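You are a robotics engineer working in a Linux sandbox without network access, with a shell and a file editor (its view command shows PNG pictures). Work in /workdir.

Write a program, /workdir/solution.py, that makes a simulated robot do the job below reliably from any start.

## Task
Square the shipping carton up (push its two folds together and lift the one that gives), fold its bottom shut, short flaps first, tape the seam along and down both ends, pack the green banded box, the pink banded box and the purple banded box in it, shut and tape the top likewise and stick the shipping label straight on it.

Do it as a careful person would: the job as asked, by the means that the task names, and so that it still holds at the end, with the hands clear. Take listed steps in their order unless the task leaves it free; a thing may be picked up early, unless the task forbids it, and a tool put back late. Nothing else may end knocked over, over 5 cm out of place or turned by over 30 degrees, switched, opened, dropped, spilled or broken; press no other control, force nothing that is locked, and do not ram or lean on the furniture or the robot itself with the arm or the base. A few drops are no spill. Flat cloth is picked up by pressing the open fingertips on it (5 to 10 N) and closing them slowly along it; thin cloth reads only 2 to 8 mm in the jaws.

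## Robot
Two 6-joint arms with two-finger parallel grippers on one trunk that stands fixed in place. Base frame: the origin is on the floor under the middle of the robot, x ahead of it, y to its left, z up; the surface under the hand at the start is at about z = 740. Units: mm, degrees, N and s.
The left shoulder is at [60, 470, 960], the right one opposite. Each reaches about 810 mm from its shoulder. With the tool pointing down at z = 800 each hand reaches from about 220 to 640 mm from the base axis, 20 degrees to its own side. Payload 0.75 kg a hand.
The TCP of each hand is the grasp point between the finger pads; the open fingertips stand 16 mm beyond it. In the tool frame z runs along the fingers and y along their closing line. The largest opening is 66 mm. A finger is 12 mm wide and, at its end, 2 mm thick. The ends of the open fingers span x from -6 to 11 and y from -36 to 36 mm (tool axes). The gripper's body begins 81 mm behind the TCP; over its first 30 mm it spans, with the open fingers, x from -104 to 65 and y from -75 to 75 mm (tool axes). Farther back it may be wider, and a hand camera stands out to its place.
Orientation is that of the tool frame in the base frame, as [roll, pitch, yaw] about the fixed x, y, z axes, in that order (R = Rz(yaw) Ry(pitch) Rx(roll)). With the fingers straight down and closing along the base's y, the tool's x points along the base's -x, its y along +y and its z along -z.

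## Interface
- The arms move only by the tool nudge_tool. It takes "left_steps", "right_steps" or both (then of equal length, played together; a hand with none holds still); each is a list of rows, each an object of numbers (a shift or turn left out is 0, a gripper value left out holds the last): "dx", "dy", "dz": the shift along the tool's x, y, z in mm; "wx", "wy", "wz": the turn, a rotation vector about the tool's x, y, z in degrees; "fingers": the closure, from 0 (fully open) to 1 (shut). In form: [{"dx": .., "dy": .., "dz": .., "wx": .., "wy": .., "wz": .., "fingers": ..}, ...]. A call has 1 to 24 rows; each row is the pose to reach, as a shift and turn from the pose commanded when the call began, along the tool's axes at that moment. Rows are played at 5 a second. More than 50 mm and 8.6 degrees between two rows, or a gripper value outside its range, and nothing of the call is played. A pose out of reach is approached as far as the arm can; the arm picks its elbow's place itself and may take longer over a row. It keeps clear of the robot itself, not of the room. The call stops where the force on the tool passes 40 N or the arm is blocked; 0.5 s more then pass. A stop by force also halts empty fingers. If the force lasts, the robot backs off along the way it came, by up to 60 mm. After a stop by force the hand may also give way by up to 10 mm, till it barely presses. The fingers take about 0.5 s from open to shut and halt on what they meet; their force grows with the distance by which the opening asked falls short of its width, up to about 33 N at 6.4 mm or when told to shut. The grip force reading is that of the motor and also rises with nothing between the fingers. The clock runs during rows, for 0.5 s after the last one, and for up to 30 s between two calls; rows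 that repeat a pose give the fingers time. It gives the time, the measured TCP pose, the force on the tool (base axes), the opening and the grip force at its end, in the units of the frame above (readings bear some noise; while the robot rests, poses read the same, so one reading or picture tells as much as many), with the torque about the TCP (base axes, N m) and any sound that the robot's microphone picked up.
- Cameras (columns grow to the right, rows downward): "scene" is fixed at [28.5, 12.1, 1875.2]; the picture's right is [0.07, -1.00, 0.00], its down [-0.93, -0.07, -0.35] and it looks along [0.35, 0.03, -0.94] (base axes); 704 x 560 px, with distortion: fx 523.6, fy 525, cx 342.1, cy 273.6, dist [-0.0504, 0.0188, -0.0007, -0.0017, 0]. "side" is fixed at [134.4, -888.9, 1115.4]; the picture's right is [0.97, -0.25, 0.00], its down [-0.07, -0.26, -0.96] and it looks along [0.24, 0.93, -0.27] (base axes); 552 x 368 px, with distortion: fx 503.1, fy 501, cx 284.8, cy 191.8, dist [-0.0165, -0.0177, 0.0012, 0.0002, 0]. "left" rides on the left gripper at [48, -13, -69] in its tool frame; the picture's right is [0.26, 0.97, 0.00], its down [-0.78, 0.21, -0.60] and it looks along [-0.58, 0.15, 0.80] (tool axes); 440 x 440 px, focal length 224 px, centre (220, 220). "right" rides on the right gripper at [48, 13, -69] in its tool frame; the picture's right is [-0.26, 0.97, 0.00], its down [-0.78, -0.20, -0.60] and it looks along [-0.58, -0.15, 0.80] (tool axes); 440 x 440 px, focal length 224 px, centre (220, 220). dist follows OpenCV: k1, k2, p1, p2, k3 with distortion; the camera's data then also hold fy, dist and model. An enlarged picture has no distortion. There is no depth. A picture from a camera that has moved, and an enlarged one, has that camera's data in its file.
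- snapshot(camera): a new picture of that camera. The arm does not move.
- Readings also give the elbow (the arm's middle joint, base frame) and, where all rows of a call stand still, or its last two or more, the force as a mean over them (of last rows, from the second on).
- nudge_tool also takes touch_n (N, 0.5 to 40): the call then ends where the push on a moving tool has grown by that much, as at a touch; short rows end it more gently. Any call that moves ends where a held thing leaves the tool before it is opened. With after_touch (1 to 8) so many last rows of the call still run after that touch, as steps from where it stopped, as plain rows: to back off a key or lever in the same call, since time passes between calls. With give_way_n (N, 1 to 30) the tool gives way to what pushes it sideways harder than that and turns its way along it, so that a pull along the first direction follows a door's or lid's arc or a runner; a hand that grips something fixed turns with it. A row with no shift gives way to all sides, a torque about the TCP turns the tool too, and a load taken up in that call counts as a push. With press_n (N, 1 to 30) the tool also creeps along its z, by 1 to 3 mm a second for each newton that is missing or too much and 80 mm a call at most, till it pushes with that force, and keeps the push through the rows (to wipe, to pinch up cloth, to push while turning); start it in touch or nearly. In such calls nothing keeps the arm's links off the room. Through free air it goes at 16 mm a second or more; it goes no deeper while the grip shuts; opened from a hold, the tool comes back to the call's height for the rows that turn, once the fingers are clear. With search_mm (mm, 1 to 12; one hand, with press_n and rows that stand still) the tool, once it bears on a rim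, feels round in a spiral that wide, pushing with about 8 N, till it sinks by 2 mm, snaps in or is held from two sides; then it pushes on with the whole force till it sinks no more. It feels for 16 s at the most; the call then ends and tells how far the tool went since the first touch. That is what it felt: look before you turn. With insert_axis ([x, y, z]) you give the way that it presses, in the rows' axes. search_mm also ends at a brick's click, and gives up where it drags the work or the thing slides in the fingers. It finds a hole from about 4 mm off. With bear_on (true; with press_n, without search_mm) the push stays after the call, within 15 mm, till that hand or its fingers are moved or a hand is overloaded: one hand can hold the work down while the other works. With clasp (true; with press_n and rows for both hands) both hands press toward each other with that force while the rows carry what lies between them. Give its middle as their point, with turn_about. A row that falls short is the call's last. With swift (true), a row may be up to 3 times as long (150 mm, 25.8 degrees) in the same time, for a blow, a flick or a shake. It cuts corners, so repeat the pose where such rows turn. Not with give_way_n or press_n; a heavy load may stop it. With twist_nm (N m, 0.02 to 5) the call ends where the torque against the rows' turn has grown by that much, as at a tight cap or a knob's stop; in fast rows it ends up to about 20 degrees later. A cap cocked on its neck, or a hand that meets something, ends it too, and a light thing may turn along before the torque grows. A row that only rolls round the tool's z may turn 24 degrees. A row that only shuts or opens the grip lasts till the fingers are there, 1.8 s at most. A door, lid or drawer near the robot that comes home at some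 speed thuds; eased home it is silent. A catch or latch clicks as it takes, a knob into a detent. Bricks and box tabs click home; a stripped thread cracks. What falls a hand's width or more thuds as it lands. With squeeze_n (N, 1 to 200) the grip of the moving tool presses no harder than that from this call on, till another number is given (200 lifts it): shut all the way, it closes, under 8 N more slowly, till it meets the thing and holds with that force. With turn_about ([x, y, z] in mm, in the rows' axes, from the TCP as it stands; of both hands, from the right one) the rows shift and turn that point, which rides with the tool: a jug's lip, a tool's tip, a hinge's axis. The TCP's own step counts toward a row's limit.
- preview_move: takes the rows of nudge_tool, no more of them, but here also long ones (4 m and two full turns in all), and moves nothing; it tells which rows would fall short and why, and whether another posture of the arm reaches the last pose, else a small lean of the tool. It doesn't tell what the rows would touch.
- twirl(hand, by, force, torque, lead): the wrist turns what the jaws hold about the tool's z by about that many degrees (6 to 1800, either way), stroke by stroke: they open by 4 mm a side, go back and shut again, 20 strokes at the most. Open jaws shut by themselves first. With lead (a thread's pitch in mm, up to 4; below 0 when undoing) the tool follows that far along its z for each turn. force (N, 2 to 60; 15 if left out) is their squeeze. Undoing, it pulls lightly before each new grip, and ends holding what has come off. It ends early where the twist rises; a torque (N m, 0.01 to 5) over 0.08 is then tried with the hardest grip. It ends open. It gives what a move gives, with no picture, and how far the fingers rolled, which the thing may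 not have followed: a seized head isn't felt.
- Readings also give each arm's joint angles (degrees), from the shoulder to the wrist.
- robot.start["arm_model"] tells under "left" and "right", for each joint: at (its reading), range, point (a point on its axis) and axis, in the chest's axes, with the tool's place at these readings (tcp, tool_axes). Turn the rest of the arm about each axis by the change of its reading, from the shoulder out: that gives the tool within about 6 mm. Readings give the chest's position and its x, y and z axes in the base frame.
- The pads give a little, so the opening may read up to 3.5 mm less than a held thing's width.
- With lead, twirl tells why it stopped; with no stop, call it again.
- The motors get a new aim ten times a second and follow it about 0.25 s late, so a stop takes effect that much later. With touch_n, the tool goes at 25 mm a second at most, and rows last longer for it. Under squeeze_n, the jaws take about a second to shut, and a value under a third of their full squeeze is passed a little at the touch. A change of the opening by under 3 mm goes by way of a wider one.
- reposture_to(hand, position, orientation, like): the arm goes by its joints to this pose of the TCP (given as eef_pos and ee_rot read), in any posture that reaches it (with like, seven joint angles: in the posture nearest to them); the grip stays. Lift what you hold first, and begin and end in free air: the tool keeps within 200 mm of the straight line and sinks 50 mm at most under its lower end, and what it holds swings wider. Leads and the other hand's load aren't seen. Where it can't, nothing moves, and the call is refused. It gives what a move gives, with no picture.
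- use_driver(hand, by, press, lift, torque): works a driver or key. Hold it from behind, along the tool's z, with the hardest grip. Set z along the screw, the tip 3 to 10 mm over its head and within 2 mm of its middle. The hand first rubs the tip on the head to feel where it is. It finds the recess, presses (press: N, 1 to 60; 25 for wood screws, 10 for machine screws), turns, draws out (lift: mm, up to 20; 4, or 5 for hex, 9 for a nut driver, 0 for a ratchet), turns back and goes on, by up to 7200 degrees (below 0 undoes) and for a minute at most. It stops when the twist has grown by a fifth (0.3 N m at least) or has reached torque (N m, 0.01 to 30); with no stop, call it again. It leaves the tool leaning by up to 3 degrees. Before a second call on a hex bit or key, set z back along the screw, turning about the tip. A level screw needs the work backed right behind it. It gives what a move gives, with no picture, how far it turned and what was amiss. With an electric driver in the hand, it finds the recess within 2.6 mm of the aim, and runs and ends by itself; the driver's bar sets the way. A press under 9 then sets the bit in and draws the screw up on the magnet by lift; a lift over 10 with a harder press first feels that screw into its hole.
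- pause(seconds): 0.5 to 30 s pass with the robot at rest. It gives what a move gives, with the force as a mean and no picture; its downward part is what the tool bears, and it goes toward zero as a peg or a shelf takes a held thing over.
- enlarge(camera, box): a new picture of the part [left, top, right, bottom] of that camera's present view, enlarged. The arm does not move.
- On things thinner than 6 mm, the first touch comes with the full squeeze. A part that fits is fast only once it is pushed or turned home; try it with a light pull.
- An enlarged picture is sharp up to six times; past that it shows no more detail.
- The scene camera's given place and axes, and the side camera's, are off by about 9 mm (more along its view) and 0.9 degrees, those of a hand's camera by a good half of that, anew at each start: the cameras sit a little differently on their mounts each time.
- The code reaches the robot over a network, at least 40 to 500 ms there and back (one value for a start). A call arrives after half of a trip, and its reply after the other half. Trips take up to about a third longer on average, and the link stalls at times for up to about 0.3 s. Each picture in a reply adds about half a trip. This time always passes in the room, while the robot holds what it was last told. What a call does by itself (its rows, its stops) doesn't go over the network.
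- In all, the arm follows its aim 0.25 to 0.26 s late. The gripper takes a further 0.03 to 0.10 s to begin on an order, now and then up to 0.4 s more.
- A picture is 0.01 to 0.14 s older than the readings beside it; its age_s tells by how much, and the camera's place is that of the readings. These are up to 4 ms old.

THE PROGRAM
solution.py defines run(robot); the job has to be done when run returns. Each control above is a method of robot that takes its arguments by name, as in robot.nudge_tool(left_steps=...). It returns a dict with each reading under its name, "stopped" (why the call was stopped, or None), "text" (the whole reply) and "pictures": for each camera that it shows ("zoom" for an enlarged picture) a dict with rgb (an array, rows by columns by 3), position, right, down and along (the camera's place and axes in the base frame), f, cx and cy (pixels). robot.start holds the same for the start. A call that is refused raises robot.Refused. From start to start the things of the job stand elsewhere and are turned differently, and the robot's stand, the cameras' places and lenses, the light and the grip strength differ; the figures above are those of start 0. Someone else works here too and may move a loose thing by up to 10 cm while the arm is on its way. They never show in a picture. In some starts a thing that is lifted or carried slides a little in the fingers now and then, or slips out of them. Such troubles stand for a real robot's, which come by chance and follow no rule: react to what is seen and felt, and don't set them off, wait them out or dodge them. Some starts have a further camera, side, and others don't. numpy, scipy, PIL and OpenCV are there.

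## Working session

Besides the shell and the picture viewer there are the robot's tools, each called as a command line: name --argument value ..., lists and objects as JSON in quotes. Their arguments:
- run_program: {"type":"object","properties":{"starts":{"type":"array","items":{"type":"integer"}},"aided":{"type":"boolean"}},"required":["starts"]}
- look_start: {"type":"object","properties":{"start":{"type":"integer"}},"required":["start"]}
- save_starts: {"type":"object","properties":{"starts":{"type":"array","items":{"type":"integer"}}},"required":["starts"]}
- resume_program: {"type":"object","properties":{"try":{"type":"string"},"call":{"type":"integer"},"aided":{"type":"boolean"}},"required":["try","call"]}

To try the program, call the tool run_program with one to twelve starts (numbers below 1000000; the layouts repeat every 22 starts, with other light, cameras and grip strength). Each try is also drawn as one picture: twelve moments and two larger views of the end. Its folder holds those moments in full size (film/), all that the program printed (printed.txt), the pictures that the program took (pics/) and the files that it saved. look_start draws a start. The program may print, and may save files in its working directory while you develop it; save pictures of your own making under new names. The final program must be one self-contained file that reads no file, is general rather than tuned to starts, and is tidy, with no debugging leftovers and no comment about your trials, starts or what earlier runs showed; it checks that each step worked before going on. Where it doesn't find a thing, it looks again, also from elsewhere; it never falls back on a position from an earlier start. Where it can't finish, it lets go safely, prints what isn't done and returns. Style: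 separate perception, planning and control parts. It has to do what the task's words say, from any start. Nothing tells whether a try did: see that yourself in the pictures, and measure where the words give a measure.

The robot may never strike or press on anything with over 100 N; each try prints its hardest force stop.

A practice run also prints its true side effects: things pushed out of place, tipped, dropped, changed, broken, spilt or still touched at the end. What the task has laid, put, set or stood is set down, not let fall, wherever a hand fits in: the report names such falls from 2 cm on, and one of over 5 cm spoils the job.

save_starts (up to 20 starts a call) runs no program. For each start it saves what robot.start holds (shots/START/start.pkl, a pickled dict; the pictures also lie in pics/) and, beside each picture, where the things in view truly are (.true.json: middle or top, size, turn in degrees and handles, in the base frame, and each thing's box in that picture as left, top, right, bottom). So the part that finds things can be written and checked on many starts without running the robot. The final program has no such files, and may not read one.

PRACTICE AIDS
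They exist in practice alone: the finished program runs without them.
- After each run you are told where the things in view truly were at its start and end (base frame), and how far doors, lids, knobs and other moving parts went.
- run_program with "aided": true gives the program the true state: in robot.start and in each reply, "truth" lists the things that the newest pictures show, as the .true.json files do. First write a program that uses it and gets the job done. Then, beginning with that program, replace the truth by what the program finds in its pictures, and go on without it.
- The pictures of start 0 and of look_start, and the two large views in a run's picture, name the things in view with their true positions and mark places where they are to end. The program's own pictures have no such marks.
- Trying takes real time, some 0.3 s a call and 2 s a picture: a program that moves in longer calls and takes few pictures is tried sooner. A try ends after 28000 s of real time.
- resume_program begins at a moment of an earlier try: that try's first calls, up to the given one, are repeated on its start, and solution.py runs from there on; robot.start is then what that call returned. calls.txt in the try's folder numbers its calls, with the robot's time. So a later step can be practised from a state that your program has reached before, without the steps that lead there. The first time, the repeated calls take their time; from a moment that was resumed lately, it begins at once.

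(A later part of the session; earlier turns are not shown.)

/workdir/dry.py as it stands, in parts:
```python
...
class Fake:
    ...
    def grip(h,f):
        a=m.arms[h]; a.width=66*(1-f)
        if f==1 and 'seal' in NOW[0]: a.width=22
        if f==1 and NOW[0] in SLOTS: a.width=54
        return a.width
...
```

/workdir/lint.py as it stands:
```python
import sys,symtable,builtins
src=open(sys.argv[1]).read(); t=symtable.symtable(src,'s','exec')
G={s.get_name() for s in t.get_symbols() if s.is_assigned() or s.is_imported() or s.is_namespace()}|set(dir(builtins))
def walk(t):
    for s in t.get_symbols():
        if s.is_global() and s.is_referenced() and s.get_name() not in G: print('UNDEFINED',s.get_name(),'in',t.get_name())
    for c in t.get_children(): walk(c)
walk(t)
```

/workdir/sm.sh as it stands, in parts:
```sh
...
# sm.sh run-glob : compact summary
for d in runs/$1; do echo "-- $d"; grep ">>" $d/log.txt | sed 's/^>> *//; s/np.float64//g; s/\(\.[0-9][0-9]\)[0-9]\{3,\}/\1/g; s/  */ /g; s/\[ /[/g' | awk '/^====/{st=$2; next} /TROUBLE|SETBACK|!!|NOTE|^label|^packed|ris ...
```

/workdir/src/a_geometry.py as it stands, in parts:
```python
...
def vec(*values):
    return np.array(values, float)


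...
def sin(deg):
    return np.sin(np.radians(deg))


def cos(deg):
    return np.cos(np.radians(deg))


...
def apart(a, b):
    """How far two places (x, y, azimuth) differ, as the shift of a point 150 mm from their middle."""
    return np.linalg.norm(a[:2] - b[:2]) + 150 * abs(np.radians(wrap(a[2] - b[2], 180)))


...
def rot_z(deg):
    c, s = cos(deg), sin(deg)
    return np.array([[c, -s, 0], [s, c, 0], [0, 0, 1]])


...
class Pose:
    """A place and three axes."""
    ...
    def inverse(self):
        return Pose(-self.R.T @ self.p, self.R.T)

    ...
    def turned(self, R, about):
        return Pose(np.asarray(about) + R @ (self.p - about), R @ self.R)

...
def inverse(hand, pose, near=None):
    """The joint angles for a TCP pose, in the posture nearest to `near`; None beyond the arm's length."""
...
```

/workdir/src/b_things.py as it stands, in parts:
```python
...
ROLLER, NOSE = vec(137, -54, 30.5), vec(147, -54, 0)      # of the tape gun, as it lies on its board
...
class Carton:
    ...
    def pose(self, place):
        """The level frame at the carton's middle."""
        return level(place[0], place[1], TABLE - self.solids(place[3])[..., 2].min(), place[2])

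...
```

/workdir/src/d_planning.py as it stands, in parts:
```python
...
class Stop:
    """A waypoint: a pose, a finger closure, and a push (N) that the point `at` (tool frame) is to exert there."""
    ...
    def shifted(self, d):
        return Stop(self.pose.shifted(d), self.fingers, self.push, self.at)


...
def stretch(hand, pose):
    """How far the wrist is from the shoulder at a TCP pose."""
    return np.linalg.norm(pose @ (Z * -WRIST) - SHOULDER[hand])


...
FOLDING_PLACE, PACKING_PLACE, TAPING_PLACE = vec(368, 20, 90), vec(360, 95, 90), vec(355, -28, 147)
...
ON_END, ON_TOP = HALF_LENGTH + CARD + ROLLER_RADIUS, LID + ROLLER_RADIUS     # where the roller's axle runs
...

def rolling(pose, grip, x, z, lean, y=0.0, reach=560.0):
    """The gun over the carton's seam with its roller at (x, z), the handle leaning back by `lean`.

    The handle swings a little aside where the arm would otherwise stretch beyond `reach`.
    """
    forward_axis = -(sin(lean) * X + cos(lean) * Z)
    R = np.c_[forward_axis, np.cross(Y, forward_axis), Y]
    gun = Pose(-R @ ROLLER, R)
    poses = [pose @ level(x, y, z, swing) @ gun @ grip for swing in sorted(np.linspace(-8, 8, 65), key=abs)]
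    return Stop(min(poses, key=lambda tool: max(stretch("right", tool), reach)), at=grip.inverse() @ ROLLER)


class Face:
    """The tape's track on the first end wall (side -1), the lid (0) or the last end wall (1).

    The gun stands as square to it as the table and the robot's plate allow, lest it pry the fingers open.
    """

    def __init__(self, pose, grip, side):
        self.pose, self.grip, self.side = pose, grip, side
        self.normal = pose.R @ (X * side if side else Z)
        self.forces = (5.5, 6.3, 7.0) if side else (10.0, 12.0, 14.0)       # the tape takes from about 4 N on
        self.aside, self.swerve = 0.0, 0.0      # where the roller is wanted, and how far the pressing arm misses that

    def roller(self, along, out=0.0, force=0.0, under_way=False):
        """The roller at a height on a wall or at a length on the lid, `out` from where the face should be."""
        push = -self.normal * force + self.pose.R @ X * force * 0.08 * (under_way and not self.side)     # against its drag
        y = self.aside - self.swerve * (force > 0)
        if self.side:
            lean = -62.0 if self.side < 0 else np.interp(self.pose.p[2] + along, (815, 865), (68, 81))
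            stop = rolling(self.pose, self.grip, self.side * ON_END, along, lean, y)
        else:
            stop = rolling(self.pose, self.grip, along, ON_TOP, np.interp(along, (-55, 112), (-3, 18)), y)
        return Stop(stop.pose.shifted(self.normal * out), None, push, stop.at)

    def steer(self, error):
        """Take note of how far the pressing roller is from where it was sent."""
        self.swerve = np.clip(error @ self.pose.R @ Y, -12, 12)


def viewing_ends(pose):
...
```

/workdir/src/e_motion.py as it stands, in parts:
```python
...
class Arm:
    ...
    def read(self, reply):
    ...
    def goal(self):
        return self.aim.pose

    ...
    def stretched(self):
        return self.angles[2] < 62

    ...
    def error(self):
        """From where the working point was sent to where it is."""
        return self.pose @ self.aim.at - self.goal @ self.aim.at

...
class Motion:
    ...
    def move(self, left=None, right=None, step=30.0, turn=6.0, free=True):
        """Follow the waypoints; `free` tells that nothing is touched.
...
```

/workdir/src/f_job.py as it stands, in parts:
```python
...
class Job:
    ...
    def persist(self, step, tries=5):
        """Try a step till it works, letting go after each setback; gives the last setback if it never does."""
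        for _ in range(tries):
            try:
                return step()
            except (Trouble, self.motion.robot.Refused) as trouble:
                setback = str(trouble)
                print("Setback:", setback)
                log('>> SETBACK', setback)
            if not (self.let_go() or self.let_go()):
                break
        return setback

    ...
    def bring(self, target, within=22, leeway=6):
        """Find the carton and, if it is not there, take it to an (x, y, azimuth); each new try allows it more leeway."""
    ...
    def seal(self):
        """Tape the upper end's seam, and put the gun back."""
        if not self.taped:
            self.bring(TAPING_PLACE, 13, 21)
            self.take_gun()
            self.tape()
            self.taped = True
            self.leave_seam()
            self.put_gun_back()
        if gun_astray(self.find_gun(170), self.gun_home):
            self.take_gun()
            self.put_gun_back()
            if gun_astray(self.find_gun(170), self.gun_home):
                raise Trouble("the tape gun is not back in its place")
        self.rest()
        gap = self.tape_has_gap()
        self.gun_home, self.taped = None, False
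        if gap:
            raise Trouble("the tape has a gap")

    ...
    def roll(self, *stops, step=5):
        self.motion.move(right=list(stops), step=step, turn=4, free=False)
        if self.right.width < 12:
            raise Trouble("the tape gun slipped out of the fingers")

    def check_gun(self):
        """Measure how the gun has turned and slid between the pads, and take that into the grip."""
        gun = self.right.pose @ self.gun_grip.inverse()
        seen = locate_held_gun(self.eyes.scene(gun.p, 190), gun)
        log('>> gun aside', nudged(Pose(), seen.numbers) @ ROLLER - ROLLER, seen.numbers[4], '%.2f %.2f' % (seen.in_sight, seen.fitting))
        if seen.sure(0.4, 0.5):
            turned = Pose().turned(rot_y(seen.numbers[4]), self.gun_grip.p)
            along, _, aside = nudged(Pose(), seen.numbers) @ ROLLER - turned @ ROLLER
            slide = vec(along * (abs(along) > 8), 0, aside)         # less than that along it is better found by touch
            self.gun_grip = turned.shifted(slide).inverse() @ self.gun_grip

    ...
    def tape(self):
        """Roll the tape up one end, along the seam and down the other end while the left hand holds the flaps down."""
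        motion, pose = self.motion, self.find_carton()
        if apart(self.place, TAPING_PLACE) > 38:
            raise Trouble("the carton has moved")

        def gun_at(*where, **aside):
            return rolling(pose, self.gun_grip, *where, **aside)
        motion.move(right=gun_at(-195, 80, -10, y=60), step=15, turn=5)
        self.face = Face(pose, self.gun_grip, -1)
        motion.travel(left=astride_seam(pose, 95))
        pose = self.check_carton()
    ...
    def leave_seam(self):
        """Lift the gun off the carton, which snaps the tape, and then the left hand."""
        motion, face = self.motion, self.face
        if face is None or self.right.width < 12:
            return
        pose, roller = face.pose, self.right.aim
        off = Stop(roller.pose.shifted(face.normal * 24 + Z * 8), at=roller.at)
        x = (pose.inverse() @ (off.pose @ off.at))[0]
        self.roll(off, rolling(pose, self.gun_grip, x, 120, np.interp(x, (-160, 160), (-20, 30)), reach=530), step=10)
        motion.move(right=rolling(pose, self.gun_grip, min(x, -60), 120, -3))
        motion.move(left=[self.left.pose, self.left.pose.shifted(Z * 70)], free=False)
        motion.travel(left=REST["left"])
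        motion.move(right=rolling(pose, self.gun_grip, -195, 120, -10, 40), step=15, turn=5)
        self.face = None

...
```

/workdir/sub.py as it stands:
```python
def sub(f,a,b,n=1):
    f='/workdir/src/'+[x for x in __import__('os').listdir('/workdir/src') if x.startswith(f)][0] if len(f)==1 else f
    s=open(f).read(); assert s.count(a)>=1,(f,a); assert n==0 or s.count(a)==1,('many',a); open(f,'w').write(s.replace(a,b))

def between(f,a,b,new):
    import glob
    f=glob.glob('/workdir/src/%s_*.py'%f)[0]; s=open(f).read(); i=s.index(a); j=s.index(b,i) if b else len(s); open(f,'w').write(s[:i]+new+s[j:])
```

```bash
cd /workdir; for s in 124 125 126 127 128 129 130 131; do echo "-- $s $(grep 'taping place' runs/081_start$s/log.txt | cut -c22-)"; grep '====.*seal\|gun aside\|SETBACK\|!! #\|NOTE miss' runs/081_start$s/log.txt | sed 's/np.float64//g; s/\(\.[0-9]\)[0-9]\{3,\}/\1/g; s/  */ /g; s/>> //; s/\[.stopped in row [0-9]* (\(.\)[a-z]* hand): the \([a-z]*\).*/\1-\2/; s/!! //; s/gun aside /G/; s/====//' | cut -c1-50 | tr '\n' ' '; echo; done
```

```text
-- 124 [356. -30. 153.]
 seal #125 t303 G[-2.7 -1.5 1.1] -0.5 0.84 0.80 G[-4.4 0.3 3.8] 0.1 0.82 0.82 #370 l-force  seal2 #387 t758 G[-2.3 -0.5 -0.6] -0.2 0.83 0.81 G[-4.8 0.3 5. ] -0.1 0.80 0.86 
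-- 125 [358. -24. 141.]
 seal #122 t299 G[-2.8 -0.2 1.4] -0.4 0.80 0.81 G[-3.1 -1.1 3. ] -0.6 0.82 0.81 #208 r-force  seal2 #391 t751 G[-1.8 -1.1 -5.6] 2.0 0.81 0.78 G[-3.6 -1.1 12.9] -3.9 0.82 0.79 #468 r-force #476 r-force 
-- 126 [358. -24. 141.]
 seal #131 t317 G[ 4.5 -1.2 -4.5] 2.1 0.80 0.79 G[0.6 0. 3.2] -0.3 0.81 0.78 #215 r-force #216 r-force #217 r-force #218 r-force SETBACK the robot stopped in row 5 (right hand): t #219 r-force #220 r-force #221 r-force #222 r-force #223 r-force #224 r-force #225 r-force #226 r-force #227 ['heard: snap', 'stopped in row 3 (right hand SETBACK the carton is not to be seen as it should  SETBACK the carton is not to be seen as it should  SETBACK the carton is not to be seen as it should  SETBACK the carton is not to be seen as it should  
-- 127 [356. -30. 153.]
#74 r-force  seal #134 t333 G[-2.4 -2. 1.6] 0.0 0.76 0.89 G[-2.4 -0.3 6.1] -0.5 0.77 0.88 SETBACK the tape has a gap G[-2. -1.9 1.9] -0.1 0.76 0.88 #267 ['heard: rip', 'stopped in row 3 (right hand) G[-1.7 -0.1 7.1] -1.0 0.77 0.88  seal2 #482 t1001 G[-1.8 -1.8 -3.4] 1.9 0.76 0.89 SETBACK the right arm cannot reach [ 645. -170. 87 #521 r-force #522 r-force #523 r-force #524 r-force #525 r-force #526 r-force G[-1. -2.8 -3.8] 1.7 0.83 0.85 G[-1.2 1.3 11.5] -2.0 0.82 0.90 
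-- 128 [358. -24. 141.]
 seal #130 t322 G[-3. 0. 5.9] -1.0 0.80 0.80 G[ 1.5 -1.4 0.8] -0.8 0.85 0.81 #215 r-force  seal2 #398 t794 G[-2.8 -0.9 2.4] 0.3 0.79 0.78 G[-3.4 0.2 -0.2] -0.4 0.83 0.85 #481 r-force #482 r-force 
-- 129 [358. -24. 141.]
 seal #116 t312 G[-1.8 -0.3 7.3] -0.7 0.78 0.68 G[-4.5 -0.1 -0.9] -0.7 0.80 0.77 #196 r-force  seal2 #368 t783 G[-2. -1.5 -0.3] 1.6 0.82 0.66 G[-4.2 -0.5 5.1] -2.7 0.82 0.70 #442 r-force #448 r-force #449 r-force 
-- 130 [356. -30. 153.]
 seal #118 t306 G[-2.5 0.5 7.3] -1.9 0.83 0.72 G[-3.5 -2. -0.3] -0.2 0.80 0.72 #367 l-held  seal2 #386 t780 G[-2.8 0.3 0.8] -0.0 0.83 0.74 #426 ['heard: rip', 'stopped in row 3 (right hand) G[-2.2 -0.8 -0.8] 0.2 0.78 0.71 
-- 131 [358. -24. 141.]
 seal #122 t304 G[-1.3 -2.1 1.9] -0.9 0.80 0.79 G[-5.4 -1.9 5.4] -0.4 0.80 0.81 #208 r-force #209 r-force  seal2 #383 t751 G[-2.4 -3.5 0.7] -0.4 0.80 0.84 G[-3.7 -1. 5.5] -0.2 0.81 0.82 #462 r-force 
```

```bash
cd /workdir && sed -n '/tape 0 112/,/homed/p' runs/081_start126/log.txt | sed 's/np.float64//g; s/\(\.[0-9]\)[0-9]\{3,\}/\1/g; s/  */ /g; s/\[.stopped in row \([0-9]*\) (\(.\)[a-z]* hand): the \([a-z]*\).*/row\1 \2-\3/' | cut -c1-110 | head -60
```

```text
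>> tape 0 112 out 5 [ 8.3 1.9 -0. ] 21.6 rr
 #202 t445 r tip 199 125 1122 err -9.3 1.9 7.9 r2.0 F 2 -18 -9 w21.6 q 94 28 59 -62 69 32
 #203 t450 r tip 131 166 1048 err -9.8 2.8 8.1 r2.3 F 2 -10 -4 w21.6 q 103 46 50 -80 78 25
 #204 t453 r tip 117 176 1010 err -9.9 2.0 8.7 r2.6 F 5 -18 -2 w21.6 q 104 54 47 -86 81 23
 #205 t454 r tip 117 176 997 err -10.3 3.3 6.6 r2.2 F 2 -9 -1 w21.6 q 104 55 47 -87 80 23
>> #206 true [353.1 -19.1 887.9] az 139.8 up [ 0 0 -100] th 90 baB=90 frB=90 leB=93 riB=92
>> gun aside [0.6 0. 3.2] -0.3 0.81 0.78
 #207 t456 r tip 118 178 997 err -5.1 3.7 5.6 r2.2 F -1 1 -3 w21.6 q 104 55 47 -87 80 24
 #208 t457 r tip 118 178 997 err -4.2 2.4 0.2 r1.7 F -5 23 -7 w21.6 q 104 55 48 -87 80 24
 #209 t458 r tip 118 178 997 err -3.0 -0.2 -1.8 r0.6 F 0 -1 -9 w21.6 q 104 55 48 -86 80 23
 #210 t459 r tip 118 178 997 err -1.6 1.2 -2.3 r0.5 F -2 4 -9 w21.6 q 103 55 48 -85 80 23
 #211 t461 r tip 129 168 997 err -4.3 1.1 4.2 r1.3 F -12 28 -9 w21.7 q 103 51 54 -87 79 27
 !! ['heard: rip']
 #212 t461 r tip 126 171 997 err 1.9 -1.8 8.9 r2.0 F 2 -16 -3 w21.7 q 103 52 52 -85 80 26
 #213 t464 r tip 126 171 975 err -0.4 -0.4 12.5 r1.1 F -4 3 1 w21.7 q 103 53 53 -87 80 28
 #214 t466 r tip 127 171 956 err -0.4 -0.1 12.3 r1.0 F -4 3 1 w21.7 q 103 55 54 -87 79 30
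 !! ['heard: rip']
>> tape 1 8 out 4 [ 0.3 -0.2 12. ] 21.7 rr
 #215 t468 r tip 184 138 1138 err -72.5 45.0 -185.7 r39.4 F 4 -16 -2 w21.7 q 104 59 46 -82 79 27
>> !! #215 row7 r-force
 #216 t469 r tip 180 141 1130 err -68.4 43.0 -183.3 r36.5 F 4 -14 -2 w21.7 q 103 59 47 -82 78 28
 #216 t469 l tip 374 40 961 err 5.8 2.6 1.9 r1.1 F 2 -1 1 w0.0 q 38 22 90 53 59 -94
>> !! #216 row4 r-force
 #217 t470 r tip 166 150 1097 err -53.9 33.7 -146.1 r26.8 F 1 -2 -2 w21.7 q 103 59 46 -81 78 28
 #217 t470 l tip 374 40 961 err 5.7 2.8 1.9 r1.2 F 2 -1 2 w0.0 q 37 22 91 54 59 -95
>> !! #217 row6 r-force
 #218 t472 r tip 159 154 1080 err -46.5 30.8 -129.2 r22.9 F 2 -8 -2 w21.7 q 103 59 46 -81 78 28
 #218 t472 l tip 374 40 961 err 5.2 3.3 2.1 r0.9 F 4 -1 2 w0.0 q 37 22 90 53 60 -94
>> !! #218 row5 r-force
>> SETBACK the robot stopped in row 5 (right hand): the force on the tool passed its limit at 40 N (the readin
 #219 t474 l tip 384 62 1086 err 3.8 -1.2 -96.2 r1.6 F 2 1 4 w0.0 q 35 19 90 53 62 -94
 #219 t474 r tip 90 174 1074 err -5.9 0.3 -132.1 r37.1 F 3 -13 -2 w21.7 q 106 58 49 -81 80 32
>> !! #219 row5 r-force
 #220 t475 l tip 384 62 1086 err 3.2 -2.0 -88.7 r1.6 F 1 0 3 w0.0 q 35 19 90 53 63 -93
 #220 t475 r tip 90 174 1074 err -3.3 1.7 -126.0 r34.5 F 4 -11 -2 w21.7 q 106 58 49 -83 80 34
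>> !! #220 row4 r-force
 #221 t476 l tip 384 62 1086 err 2.8 -2.0 -81.5 r1.9 F 2 -2 3 w0.0 q 35 18 89 52 64 -92
 #221 t476 r tip 90 174 1074 err -4.9 2.7 -121.7 r31.8 F 0 -2 -2 w21.7 q 106 58 50 -84 80 37
>> !! #221 row3 r-force
 #222 t477 l tip 384 62 1086 err 3.4 -0.9 -77.6 r1.1 F 4 -3 4 w0.0 q 35 18 88 51 65 -90
 #222 t477 r tip 90 174 1074 err -1.7 2.9 -117.3 r30.1 F 5 -18 -2 w21.7 q 106 58 50 -86 80 39
>> !! #222 row4 r-force
 #223 t478 l tip 320 320 1080 err 64.7 -252.1 -70.7 r60.0 F -8 6 -2 w0.0 q 34 17 89 51 65 -89
 #223 t478 r tip 320 -320 1080 err -218.4 488.2 -150.9 r81.6 F 4 -18 -1 w21.7 q 105 58 52 -82 79 38
>> !! #223 row3 r-force
 #224 t480 l tip 372 127 1037 err 14.0 -57.7 -20.4 r13.0 F 0 2 3 w0.0 q 34 16 89 51 65 -88
 #224 t480 r tip 302 46 1001 err -186.4 118.0 -83.8 r29.0 F 3 -15 -1 w21.7 q 104 58 54 -81 79 38
>> !! #224 row3 r-force
 #225 t481 l tip 372 127 1037 err 13.5 -54.2 -21.3 r12.3 F 0 0 0 w0.0 q 34 16 90 50 65 -87
 #225 t481 r tip 302 46 1001 err -174.9 112.9 -87.3 r27.1 F 2 -13 -2 w21.7 q 103 57 54 -79 79 37
>> !! #225 row4 r-force
 #226 t482 l tip 372 127 1037 err 14.8 -51.9 -16.8 r11.9 F 0 0 1 w0.0 q 34 15 90 50 65 -87
 #226 t482 r tip 302 46 1001 err -170.3 112.4 -88.3 r26.1 F 1 -6 -1 w21.7 q 102 57 54 -78 79 37
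>> !! #226 row4 r-force
 #227 t484 r tip 348 -100 955 err -211.6 249.4 -68.1 r52.9 F 3 -15 2 w21.7 q 102 56 61 -78 75 40
>> !! #227 ['heard: snap', 'stopped in row 3 (right hand): the force on the tool passed its limit at 40 N (the
 #228 t489 r tip 250 19 934 err -5.9 5.4 9.2 r1.7 F 1 12 -9 w21.7 q 81 14 110 -73 34 38
 #228 t489 l tip 387 76 1020 err 3.0 0.1 1.5 r0.8 F 4 -2 2 w0.0 q 33 15 90 50 65 -87
 #229 t495 r tip 357 -111 956 err -3.2 5.0 10.8 r1.8 F -8 -6 -5 w21.7 q 42 2 112 36 37 -90
 #229 t495 l tip 387 76 1020 err 3.1 0.2 1.4 r0.9 F 3 -2 1 w0.0 q 33 15 90 50 65 -87
```

```bash
cd /workdir && cl() { sed 's/np.float64//g; s/\(\.[0-9]\)[0-9]\{3,\}/\1/g; s/  */ /g; s/>> //' | cut -c1-105; }; sed -n '/==== seal /,/SETBACK/p' runs/081_start127/log.txt | grep '>> tape\|tones\|check\|over lid' | cl; sed -n '/==== seal2/,/SETBACK/p' runs/081_start127/log.txt | tail -9 | cl; for s in 124 125 128 129 130 131; do echo -n "$s: "; grep '>> tape -\?1 \|tones' runs/081_start$s/log.txt | awk '/tones/{if(NF<8)printf "%s ", substr($0,10)} /tape/{printf "%s ", $NF}' | sed 's/  */ /g; s/\.//g'; echo; done
```

```text
check [379.8 25.2 94.3 88. ] 1.00 0.94
check [356.4 -32.1 150.8 90. ] 0.60 0.87
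tape -1 58 out -1 [ 5.9 0.9 -9.1] 23.4 rr
over lid [1.4 0.1 2. ]
tape 0 -55 out 1 [-2.2 4.8 -0.3] 21.9 rrr
tape 0 0 out 1 [ 0.4 6.3 -0. ] 21.9 rrr
tape 0 56 out 1 [-2.7 3.8 -0.2] 21.9 rr
tape 0 112 out 1 [ 0.8 1.6 -0.4] 21.9 rrr
tape 1 8 out -3 [-1.9 2.4 9.2] 22.6 rrr
tones [392. 358. 363. 334. 296. 261. 222. 181. 143. 118. 97. 91.]
tones [348. 369. 326.]
tones [220. 180. 5.]
 #515 t1063 l tip 327 -17 874 err -1.1 -0.5 3.8 r0.3 F -2 6 24 w64.6 q 70 29 89 -37 45 71
 #516 t1064 l tip 327 -17 878 err -1.4 0.1 0.2 r0.9 F 1 3 10 w65.1 q 70 29 88 -35 46 70
 #517 t1065 l tip 327 -17 877 err -1.3 0.0 1.3 r0.8 F 1 -3 24 w65.4 q 70 29 88 -36 46 70
top 4.0
 #518 t1069 r tip 644 -157 869 err 2.0 5.8 4.6 r1.0 F -22 -4 0 w21.6 q 11 69 37 79 75 -37
 #519 t1070 r tip 644 -157 869 err 3.9 3.9 5.8 r1.4 F 17 2 -8 w21.6 q 11 69 37 79 75 -37
#520 true [353.4 -27.9 806.3] az 157.8 up [ 0 0 100] th 90 baB=90 frB=90 leB=90 baT=90 frT=90 leT=90 riT=
gun aside [-1.8 -1.8 -3.4] 1.9 0.76 0.89
SETBACK the right arm cannot reach [ 645. -170. 872.]
124: rrr rr [251 287 304] [248 183 206] rr rr [ 87 186 288] [287 257 241] 
125: rr rr [335 379 404] [273 264 236] rr rr [218 226 366] [277 261 266] 
128: rrr rrr [254 281 285] [259 237 230] rr rr [234 263 315] [232 233 245] 
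129: rrr rr [222 311 407] [193 193 192] rr rr [266 280 370] [169 161 187] 
130: rr rrr [270 282 267] [244 228 209] rsrr rr [ 74 164 231] [247 249 230] 
131: rrr rr [394 418 453] [279 258 244] rr rrsr [227 264 414] [271 263 271] 
```

```bash
cd /workdir && cat > tmp/ed3.py <<'E'
from sub import sub, between
s=open('src/d_planning.py').read()
a=s.index('def rolling('); b=s.index('class Face:')
s=s[:a]+'''def swung(stop, reach=548.0):
    """The held gun with its handle swung aside about the roller, as far as it takes to keep the arm within a stretch."""
    poses = [stop.pose.turned(rot_z(swing), stop.pose @ stop.at) for swing in sorted(np.linspace(-12, 12, 97), key=abs)]
    return Stop(min(poses, key=lambda pose: max(stretch("right", pose), reach)), None, stop.push, stop.at)


def rolling(pose, grip, x, z, lean, y=0.0, push=(0, 0, 0)):
    """The gun over the carton's seam with its roller at (x, z), the handle leaning back by `lean`."""
    forward_axis = -(sin(lean) * X + cos(lean) * Z)
    R = np.c_[forward_axis, np.cross(Y, forward_axis), Y]
    return swung(Stop(pose @ Pose(vec(x, y, z) - R @ ROLLER, R) @ grip, None, push, grip.inverse() @ ROLLER))


'''+s[b:]
open('src/d_planning.py','w').write(s)
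sub('d','''        self.aside, self.swerve = 0.0, 0.0      # where the roller is wanted, and how far the pressing arm misses that
''','''        self.aside, self.swerve = 0.0, 0.0      # where the roller is wanted, and how far the pressing arm misses that
        self.lag = 0.0                          # how far it trails on its way up the first wall
''')
sub('d','''            stop = rolling(self.pose, self.grip, self.side * ON_END, along, lean, y)
        else:
            stop = rolling(self.pose, self.grip, along, ON_TOP, np.interp(along, (-55, 112), (-3, 18)), y)
        return Stop(stop.pose.shifted(self.normal * out), None, push, stop.at)
''','''            height = along + 0.6 * self.lag * under_way
            return rolling(self.pose, self.grip, self.side * (ON_END + out), height, lean, y, push)
        return rolling(self.pose, self.grip, along, ON_TOP + out, np.interp(along, (-55, 112), (-3, 18)), y, push)
''')
sub('d','''        self.swerve = np.clip(error @ self.pose.R @ Y, -12, 12)
''','''        self.swerve = np.clip(error @ self.pose.R @ Y, -12, 12)
        self.lag = np.clip(-error[2], 0, 10) * (self.side < 0)
''')
sub('f','''        pose, roller = face.pose, self.right.aim
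        off = Stop(roller.pose.shifted(face.normal * 24 + Z * 8), at=roller.at)
        x = (pose.inverse() @ (off.pose @ off.at))[0]
        self.roll(off, rolling(pose, self.gun_grip, x, 120, np.interp(x, (-160, 160), (-20, 30)), reach=530), step=10)
''','''        pose = face.pose
        off = swung(Stop(self.right.goal.shifted(face.normal * 24 + Z * 8), at=self.gun_grip.inverse() @ ROLLER))
        x = (pose.inverse() @ (off.pose @ off.at))[0]
        self.roll(off, swung(rolling(pose, self.gun_grip, x, 120, np.interp(x, (-160, 160), (-20, 30))), 530), step=10)
''')
sub('f','''            try:
                move()
            except (Trouble, self.motion.robot.Refused) as trouble:
                print("While letting go:", trouble)
''','''            for _ in range(2):
                try:
                    move()
                    break
                except (Trouble, self.motion.robot.Refused) as trouble:
                    print("While letting go:", trouble)
''')
sub('f','self.bring(TAPING_PLACE, 13, 21)','self.bring(TAPING_PLACE, 13, 17)')
sub('f','if apart(self.place, TAPING_PLACE) > 38:','if apart(self.place, TAPING_PLACE) > 35:')
sub('e','return self.angles[2] < 62','return self.angles[2] < 70')
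E
PYTHONPATH=. python3 tmp/ed3.py
for tp in "355 -28 147" "361 -24 138" "356 -30 157"; do echo "== $tp"; TP="$tp" python3 dry.py 3 7 | grep '^seal\|TROUBLE' | grep -v 'r carton\|l q5' | cut -c1-130; done; sed -n '/#36[6-9] /p;/#37[01] /p' runs/081_start124/log.txt | cut -c1-110 | head -12; grep -B2 '!! #74' runs/081_start127/log.txt | cut -c1-110
```

```text
== 355 -28 147
seal2 gun-plate n2 7@3 7@7 | leave_seam: self.roll(off, swung(rolling(pose, self.gun_grip, x, 120, np
== 361 -24 138
== 356 -30 157
seal2 gun-plate n2 -3@3 -3@7 | leave_seam: self.roll(off, swung(rolling(pose, self.gun_grip, x, 120, np
  #366 t699 l tip 287 179 874 err 0.9 1.1 -2.1 r1.2 F 0 -3 21 w66.0 q 25 10 142 93 53 -145
  #366 t699 r tip 381 19 872 err 3.4 0.3 -1.2 r0.9 F -4 -1 16 w0.0 q 43 33 99 96 38 -119
  #367 t702 l tip 301 166 893 err 3.5 3.2 -1.0 r4.0 F 2 -3 5 w65.8 q 25 8 137 88 52 -91
  #368 t704 l tip 311 167 891 err -2.6 1.1 -0.2 r4.5 F -21 9 27 w52.6 q 25 9 136 87 52 -77
  #369 t705 l tip 316 169 887 err -2.3 -1.5 0.6 r2.4 F -16 4 25 w42.1 q 25 11 135 87 53 -69
  #370 t707 l tip 318 171 883 err -2.9 -5.6 4.9 r1.3 F 1 1 2 w34.0 q 24 12 134 88 54 -68
>>   !! #370 ['stopped in row 1 (left hand): the force on the tool passed its limit at 48 N (the readings are 
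  #371 t709 l tip 318 171 883 err -2.2 -4.8 1.9 r0.3 F -7 -6 21 w33.3 q 24 12 135 89 54 -67
  #371 t709 r tip 381 19 872 err 0.5 -1.0 -0.9 r1.7 F 4 7 13 w0.0 q 43 33 99 95 38 -120
  #74 t132 l tip 316 239 741 err -4.4 3.4 0.2 r1.3 F -5 3 0 w0.0 q 41 25 122 1 36 -47
  #74 t132 r tip 328 -190 743 err 3.7 0.5 6.9 r0.7 F 3 1 -1 w0.0 q 40 25 121 28 26 -75
>>   !! #74 ['stopped in row 4 (right hand): the force on the tool passed its limit at 40 N (the readings are 
```

```bash
cd /workdir && cat final.sh && ./final.sh && wc solution.py && ls runs 2>/dev/null | tail -5; ls
```

```text
#!/bin/bash
cd /workdir; cat src/[a-y]_*.py | grep -v "^ *log(" > solution.py; python3 lint.py solution.py
python3 - <<'P'
import ast,re,collections
src=open('solution.py').read(); T=ast.parse(src)
words=collections.Counter(re.findall(r'\w+',src))
for n in ast.walk(T):
    if isinstance(n,(ast.FunctionDef,ast.ClassDef)) and words[n.name]<2 and not n.name.startswith('__'): print('unused def',n.name)
    if isinstance(n,ast.FunctionDef):
        st={x.id for x in ast.walk(n) if isinstance(x,ast.Name) and isinstance(x.ctx,ast.Store)}|{a.arg for a in n.args.args}
        ld={x.id for x in ast.walk(n) if isinstance(x,ast.Name) and isinstance(x.ctx,ast.Load)}
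        for v in st-ld-{'_','self'}: print('unused',v,'in',n.name)
    if isinstance(n,ast.Attribute) and isinstance(n.ctx,ast.Store) and words[n.attr]<2: print('unused attr',n.attr)
for n in T.body:
    if isinstance(n,ast.Assign):
        for x in ast.walk(n.targets[0]):
            if isinstance(x,ast.Name) and words[x.id]<2: print('unused const',x.id)
print(len(src.split('\n')),'lines; longest',max(map(len,src.split('\n'))), 'over 125:',sum(len(l)>125 for l in src.split('\n')))
print(re.findall(r'.*(?:truth|open\(|pickle|log\(\'|debug).*',src))
P
2166 lines; longest 125 over 125: 0
[]
  2165  12681 105643 solution.py
081_start127
081_start128
081_start129
081_start130
081_start131
dry.py
exp
final.sh
kin.py
lg.sh
lint.py
mk.sh
mm.py
mont.py
off.py
old
pics
pv.sh
runs
shots
sm.sh
solution.py
src
start0
sub.py
tmp
tr.py
```

```bash
cd /workdir && mkdir -p old/src_082 && cp src/*.py old/src_082/ && cp solution.py old/final_082.py
```

```text
(no output)
```

run_program --starts '[200,201,202,203,204,205,206,207,208,209,210,211]'

```text
start 200: the program ran to its end; ended at 1080 s after 518 calls; force stops 0; side effects: none; picture: runs/082_start200/film.png
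truly, at the start (base frame, mm): shipping carton middle [350.0, 129.0, 742.0], turned -85.0 degrees; green banded box middle [384.0, 347.0, 800.0], turned -16.0 degrees; shipping carton inside top [292.0, 124.0, 826.0], turned -85.0 degrees; pink banded box middle [408.0, 444.0, 800.0], turned -14.0 degrees; purple banded box middle [432.0, 541.0, 800.0], turned -12.0 degrees; shipping label middle [402.0, -398.0, 821.0], turned -96.0 degrees; label feeder middle [427.0, -401.0, 783.0], turned -96.0 degrees; tape gun board middle [424.0, -330.0, 743.0], turned -96.0 degrees; red tape gun middle [416.0, -256.0, 775.0], turned -1.0 degrees; goods board middle [408.0, 444.0, 743.0], turned -14.0 degrees; shipping carton left wall middle [347.0, 167.0, 749.0], turned to 2.0 degrees (shut 90.0, open 0.0)
truly, at the end (base frame, mm): shipping carton middle [394.0, 40.0, 806.0], turned -35.0 degrees; green banded box middle [413.0, -73.0, 801.0], turned 56.0 degrees; shipping carton inside top [345.0, -29.0, 748.0], turned -35.0 degrees; pink banded box middle [275.0, 25.0, 801.0], turned 57.0 degrees; purple banded box middle [352.0, -31.0, 797.0], turned 54.0 degrees; shipping label middle [323.0, -64.0, 873.0], turned 54.0 degrees; shipping carton back top flap middle [325.0, -67.0, 871.0], turned to 89.8 degrees (shut 90.0, open 0.0); label feeder middle [429.0, -401.0, 783.0], turned -96.0 degrees; shipping carton right top flap middle [411.0, -78.0, 867.0], turned to 89.8 degrees (shut 90.0, open 0.0); red tape gun middle [423.0, -267.0, 775.0], turned -4.0 degrees; shipping carton back wall middle [301.0, -101.0, 806.0], turned to 92.3 degrees (shut 90.0, open 0.0); tape gun board middle [425.0, -330.0, 743.0], turned -96.0 degrees; shipping carton left top flap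 middle [283.0, 17.0, 867.0], turned to 89.8 degrees (shut 90.0, open 0.0); shipping carton right wall middle [446.0, -102.0, 806.0], turned to 87.7 degrees (shut 90.0, open 0.0); goods board middle [408.0, 444.0, 743.0], turned -14.0 degrees; shipping carton front top flap middle [369.0, 6.0, 871.0], turned to 90.1 degrees (shut 90.0, open 0.0)
truly, parts that move: shipping carton left wall turns from 90 (shut) to 0 (open) degrees: 2 at the start, 2 to 135 on the way, 87.7 at the end; shipping carton left bottom flap turns from 90 (shut) to 0 (open) degrees: 0 at the start, 0 to 156.8 on the way, 89.7 at the end; shipping carton left top flap turns from 90 (shut) to 0 (open) degrees: 0 at the start, 0 to 100.5 on the way, 89.8 at the end; shipping carton front bottom flap turns from 90 (shut) to 0 (open) degrees: 0 at the start, 0 to 90.6 on the way, 90 at the end; shipping carton front top flap turns from 90 (shut) to 0 (open) degrees: 0 at the start, -1.2 to 90.3 on the way, 90.1 at the end; shipping carton right bottom flap turns from 90 (shut) to 0 (open) degrees: -0 at the start, -0 to 156.2 on the way, 89.7 at the end; shipping carton back wall turns from 90 (shut) to 0 (open) degrees: 178 at the start, 45 to 178 on the way, 92.3 at the end; shipping carton back top flap turns from 90 (shut) to 0 (open) degrees: 0 at the start, -1.5 to 90.3 on the way, 89.8 at the end
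The carton is packed, taped and labelled.

start 201: the program ran to its end; ended at 1058 s after 533 calls; force stops 0; side effects: none; picture: runs/082_start201/film.png
truly, at the start (base frame, mm): green banded box middle [569.0, 420.0, 800.0], turned 103.0 degrees; shipping carton inside top [360.0, 108.0, 826.0], turned -97.0 degrees; pink banded box middle [472.0, 394.0, 800.0], turned 105.0 degrees; purple banded box middle [376.0, 368.0, 800.0], turned 107.0 degrees; shipping label middle [397.0, -402.0, 821.0], turned -97.0 degrees; shipping carton back wall middle [398.0, -63.0, 751.0], turned to 178.0 degrees (shut 90.0, open 0.0); shipping carton back bottom flap middle [292.0, -49.0, 751.0], turned to 0.0 degrees (shut 90.0, open 0.0); shipping carton back top flap middle [503.0, -76.0, 751.0], turned to 0.0 degrees (shut 90.0, open 0.0); shipping carton front bottom flap middle [313.0, 114.0, 742.0], turned to 0.0 degrees (shut 90.0, open 0.0); shipping carton left wall middle [423.0, 138.0, 749.0], turned to 2.0 degrees (shut 90.0, open 0.0); shipping carton left bottom flap middle [321.0, 151.0, 749.0], turned to 0.0 degrees (shut 90.0, open 0.0); shipping carton front top flap middle [524.0, 87.0, 742.0], turned to 0.0 degrees (shut 90.0, open 0.0); red tape gun middle [413.0, -260.0, 775.0], turned -2.0 degrees; shipping carton left top flap middle [525.0, 125.0, 749.0], turned to 0.0 degrees (shut 90.0, open 0.0); goods board middle [472.0, 394.0, 743.0], turned 105.0 degrees; tape gun board middle [420.0, -334.0, 743.0], turned -97.0 degrees
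truly, at the end (base frame, mm): shipping carton middle [398.0, 47.0, 806.0], turned -34.0 degrees; green banded box middle [422.0, -68.0, 801.0], turned -124.0 degrees; shipping carton inside top [351.0, -22.0, 748.0], turned -34.0 degrees; pink banded box middle [277.0, 26.0, 801.0], turned -122.0 degrees; purple banded box middle [351.0, -23.0, 797.0], turned -125.0 degrees; shipping label middle [329.0, -57.0, 873.0], turned 56.0 degrees; label feeder middle [423.0, -405.0, 783.0], turned -97.0 degrees; shipping carton back top flap middle [332.0, -61.0, 871.0], turned to 89.8 degrees (shut 90.0, open 0.0); red tape gun middle [417.0, -252.0, 775.0], turned 0.0 degrees; shipping carton right top flap middle [418.0, -71.0, 867.0], turned to 89.8 degrees (shut 90.0, open 0.0); tape gun board middle [421.0, -334.0, 743.0], turned -97.0 degrees; shipping carton back wall middle [308.0, -96.0, 806.0], turned to 92.2 degrees (shut 90.0, open 0.0); shipping carton left top flap middle [288.0, 22.0, 867.0], turned to 89.8 degrees (shut 90.0, open 0.0); shipping carton front top flap middle [374.0, 12.0, 871.0], turned to 90.1 degrees (shut 90.0, open 0.0); goods board middle [472.0, 394.0, 743.0], turned 105.0 degrees; shipping carton right wall middle [454.0, -93.0, 806.0], turned to 87.8 degrees (shut 90.0, open 0.0)
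truly, parts that move: shipping carton back wall turns from 90 (shut) to 0 (open) degrees: 178 at the start, 45 to 178 on the way, 92.2 at the end; shipping carton back bottom flap turns from 90 (shut) to 0 (open) degrees: 0 at the start, 0 to 90.3 on the way, 90 at the end; shipping carton back top flap turns from 90 (shut) to 0 (open) degrees: 0 at the start, -1.5 to 90.3 on the way, 89.8 at the end; shipping carton front bottom flap turns from 90 (shut) to 0 (open) degrees: 0 at the start, 0 to 90.4 on the way, 90 at the end; shipping carton left wall turns from 90 (shut) to 0 (open) degrees: 2 at the start, 2 to 135 on the way, 87.8 at the end; shipping carton left bottom flap turns from 90 (shut) to 0 (open) degrees: 0 at the start, 0 to 153 on the way, 89.7 at the end; shipping carton front top flap turns from 90 (shut) to 0 (open) degrees: 0 at the start, -0.8 to 90.3 on the way, 90.1 at the end; shipping carton left top flap turns from 90 (shut) to 0 (open) degrees: 0 at the start, 0 to 100.6 on the way, 89.8 at the end
The carton is packed, taped and labelled.

start 202: the program ran to its end; ended at 1139 s after 531 calls; force stops 0; side effects: none; picture: runs/082_start202/film.png
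truly, at the start (base frame, mm): shipping carton middle [349.0, 123.0, 742.0], turned -84.0 degrees; green banded box middle [559.0, 435.0, 800.0], turned 70.0 degrees; shipping carton inside top [291.0, 116.0, 826.0], turned -84.0 degrees; pink banded box middle [464.0, 465.0, 800.0], turned 72.0 degrees; purple banded box middle [369.0, 496.0, 800.0], turned 74.0 degrees; shipping label middle [414.0, -408.0, 821.0], turned -94.0 degrees; shipping carton back bottom flap middle [261.0, -53.0, 751.0], turned to 0.0 degrees (shut 90.0, open 0.0); shipping carton back wall middle [367.0, -41.0, 751.0], turned to 178.0 degrees (shut 90.0, open 0.0); shipping carton right bottom flap middle [269.0, -90.0, 745.0], turned to -0.0 degrees (shut 90.0, open 0.0); shipping carton right wall middle [372.0, -79.0, 745.0], turned to 2.0 degrees (shut 90.0, open 0.0); shipping carton front bottom flap middle [243.0, 111.0, 742.0], turned to 0.0 degrees (shut 90.0, open 0.0); shipping carton left bottom flap middle [243.0, 149.0, 749.0], turned to 0.0 degrees (shut 90.0, open 0.0); shipping carton left wall middle [345.0, 160.0, 749.0], turned to 2.0 degrees (shut 90.0, open 0.0); shipping carton back top flap middle [473.0, -29.0, 751.0], turned to 0.0 degrees (shut 90.0, open 0.0); goods board middle [464.0, 465.0, 743.0], turned 72.0 degrees; shipping carton front top flap middle [455.0, 135.0, 742.0], turned to 0.0 degrees (shut 90.0, open 0.0)
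truly, at the end (base frame, mm): shipping carton middle [397.0, 46.0, 806.0], turned -33.0 degrees; green banded box middle [418.0, -68.0, 801.0], turned 57.0 degrees; shipping carton inside top [352.0, -25.0, 748.0], turned -33.0 degrees; pink banded box middle [277.0, 26.0, 801.0], turned 56.0 degrees; purple banded box middle [349.0, -17.0, 797.0], turned 57.0 degrees; shipping label middle [327.0, -57.0, 873.0], turned 58.0 degrees; shipping carton back top flap middle [325.0, -58.0, 871.0], turned to 90.0 degrees (shut 90.0, open 0.0); label feeder middle [441.0, -410.0, 783.0], turned -94.0 degrees; red tape gun middle [432.0, -257.0, 775.0], turned 2.0 degrees; shipping carton right top flap middle [418.0, -66.0, 867.0], turned to 89.8 degrees (shut 90.0, open 0.0); shipping carton back wall middle [303.0, -94.0, 806.0], turned to 88.6 degrees (shut 90.0, open 0.0); tape gun board middle [434.0, -340.0, 743.0], turned -94.0 degrees; shipping carton left top flap middle [282.0, 18.0, 867.0], turned to 89.8 degrees (shut 90.0, open 0.0); shipping carton front top flap middle [375.0, 11.0, 871.0], turned to 90.1 degrees (shut 90.0, open 0.0); shipping carton right wall middle [453.0, -90.0, 806.0], turned to 91.4 degrees (shut 90.0, open 0.0); shipping carton left wall middle [247.0, 42.0, 806.0], turned to 91.4 degrees (shut 90.0, open 0.0)
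truly, parts that move: shipping carton back bottom flap turns from 90 (shut) to 0 (open) degrees: 0 at the start, 0 to 90.4 on the way, 90 at the end; shipping carton back wall turns from 90 (shut) to 0 (open) degrees: 178 at the start, 45 to 178 on the way, 88.6 at the end; shipping carton right bottom flap turns from 90 (shut) to 0 (open) degrees: -0 at the start, -0 to 148.4 on the way, 89.7 at the end; shipping carton right wall turns from 90 (shut) to 0 (open) degrees: 2 at the start, 2 to 135 on the way, 91.4 at the end; shipping carton front bottom flap turns from 90 (shut) to 0 (open) degrees: 0 at the start, 0 to 90.3 on the way, 90 at the end; shipping carton left bottom flap turns from 90 (shut) to 0 (open) degrees: 0 at the start, 0 to 152.2 on the way, 89.7 at the end; shipping carton left wall turns from 90 (shut) to 0 (open) degrees: 2 at the start, 2 to 135 on the way, 91.4 at the end; shipping carton back top flap turns from 90 (shut) to 0 (open) degrees: 0 at the start, -0.6 to 90.3 on the way, 90 at the end
The carton is packed, taped and labelled.

start 203: the program ran to its end; ended at 1093 s after 538 calls; force stops 0; side effects: none; picture: runs/082_start203/film.png
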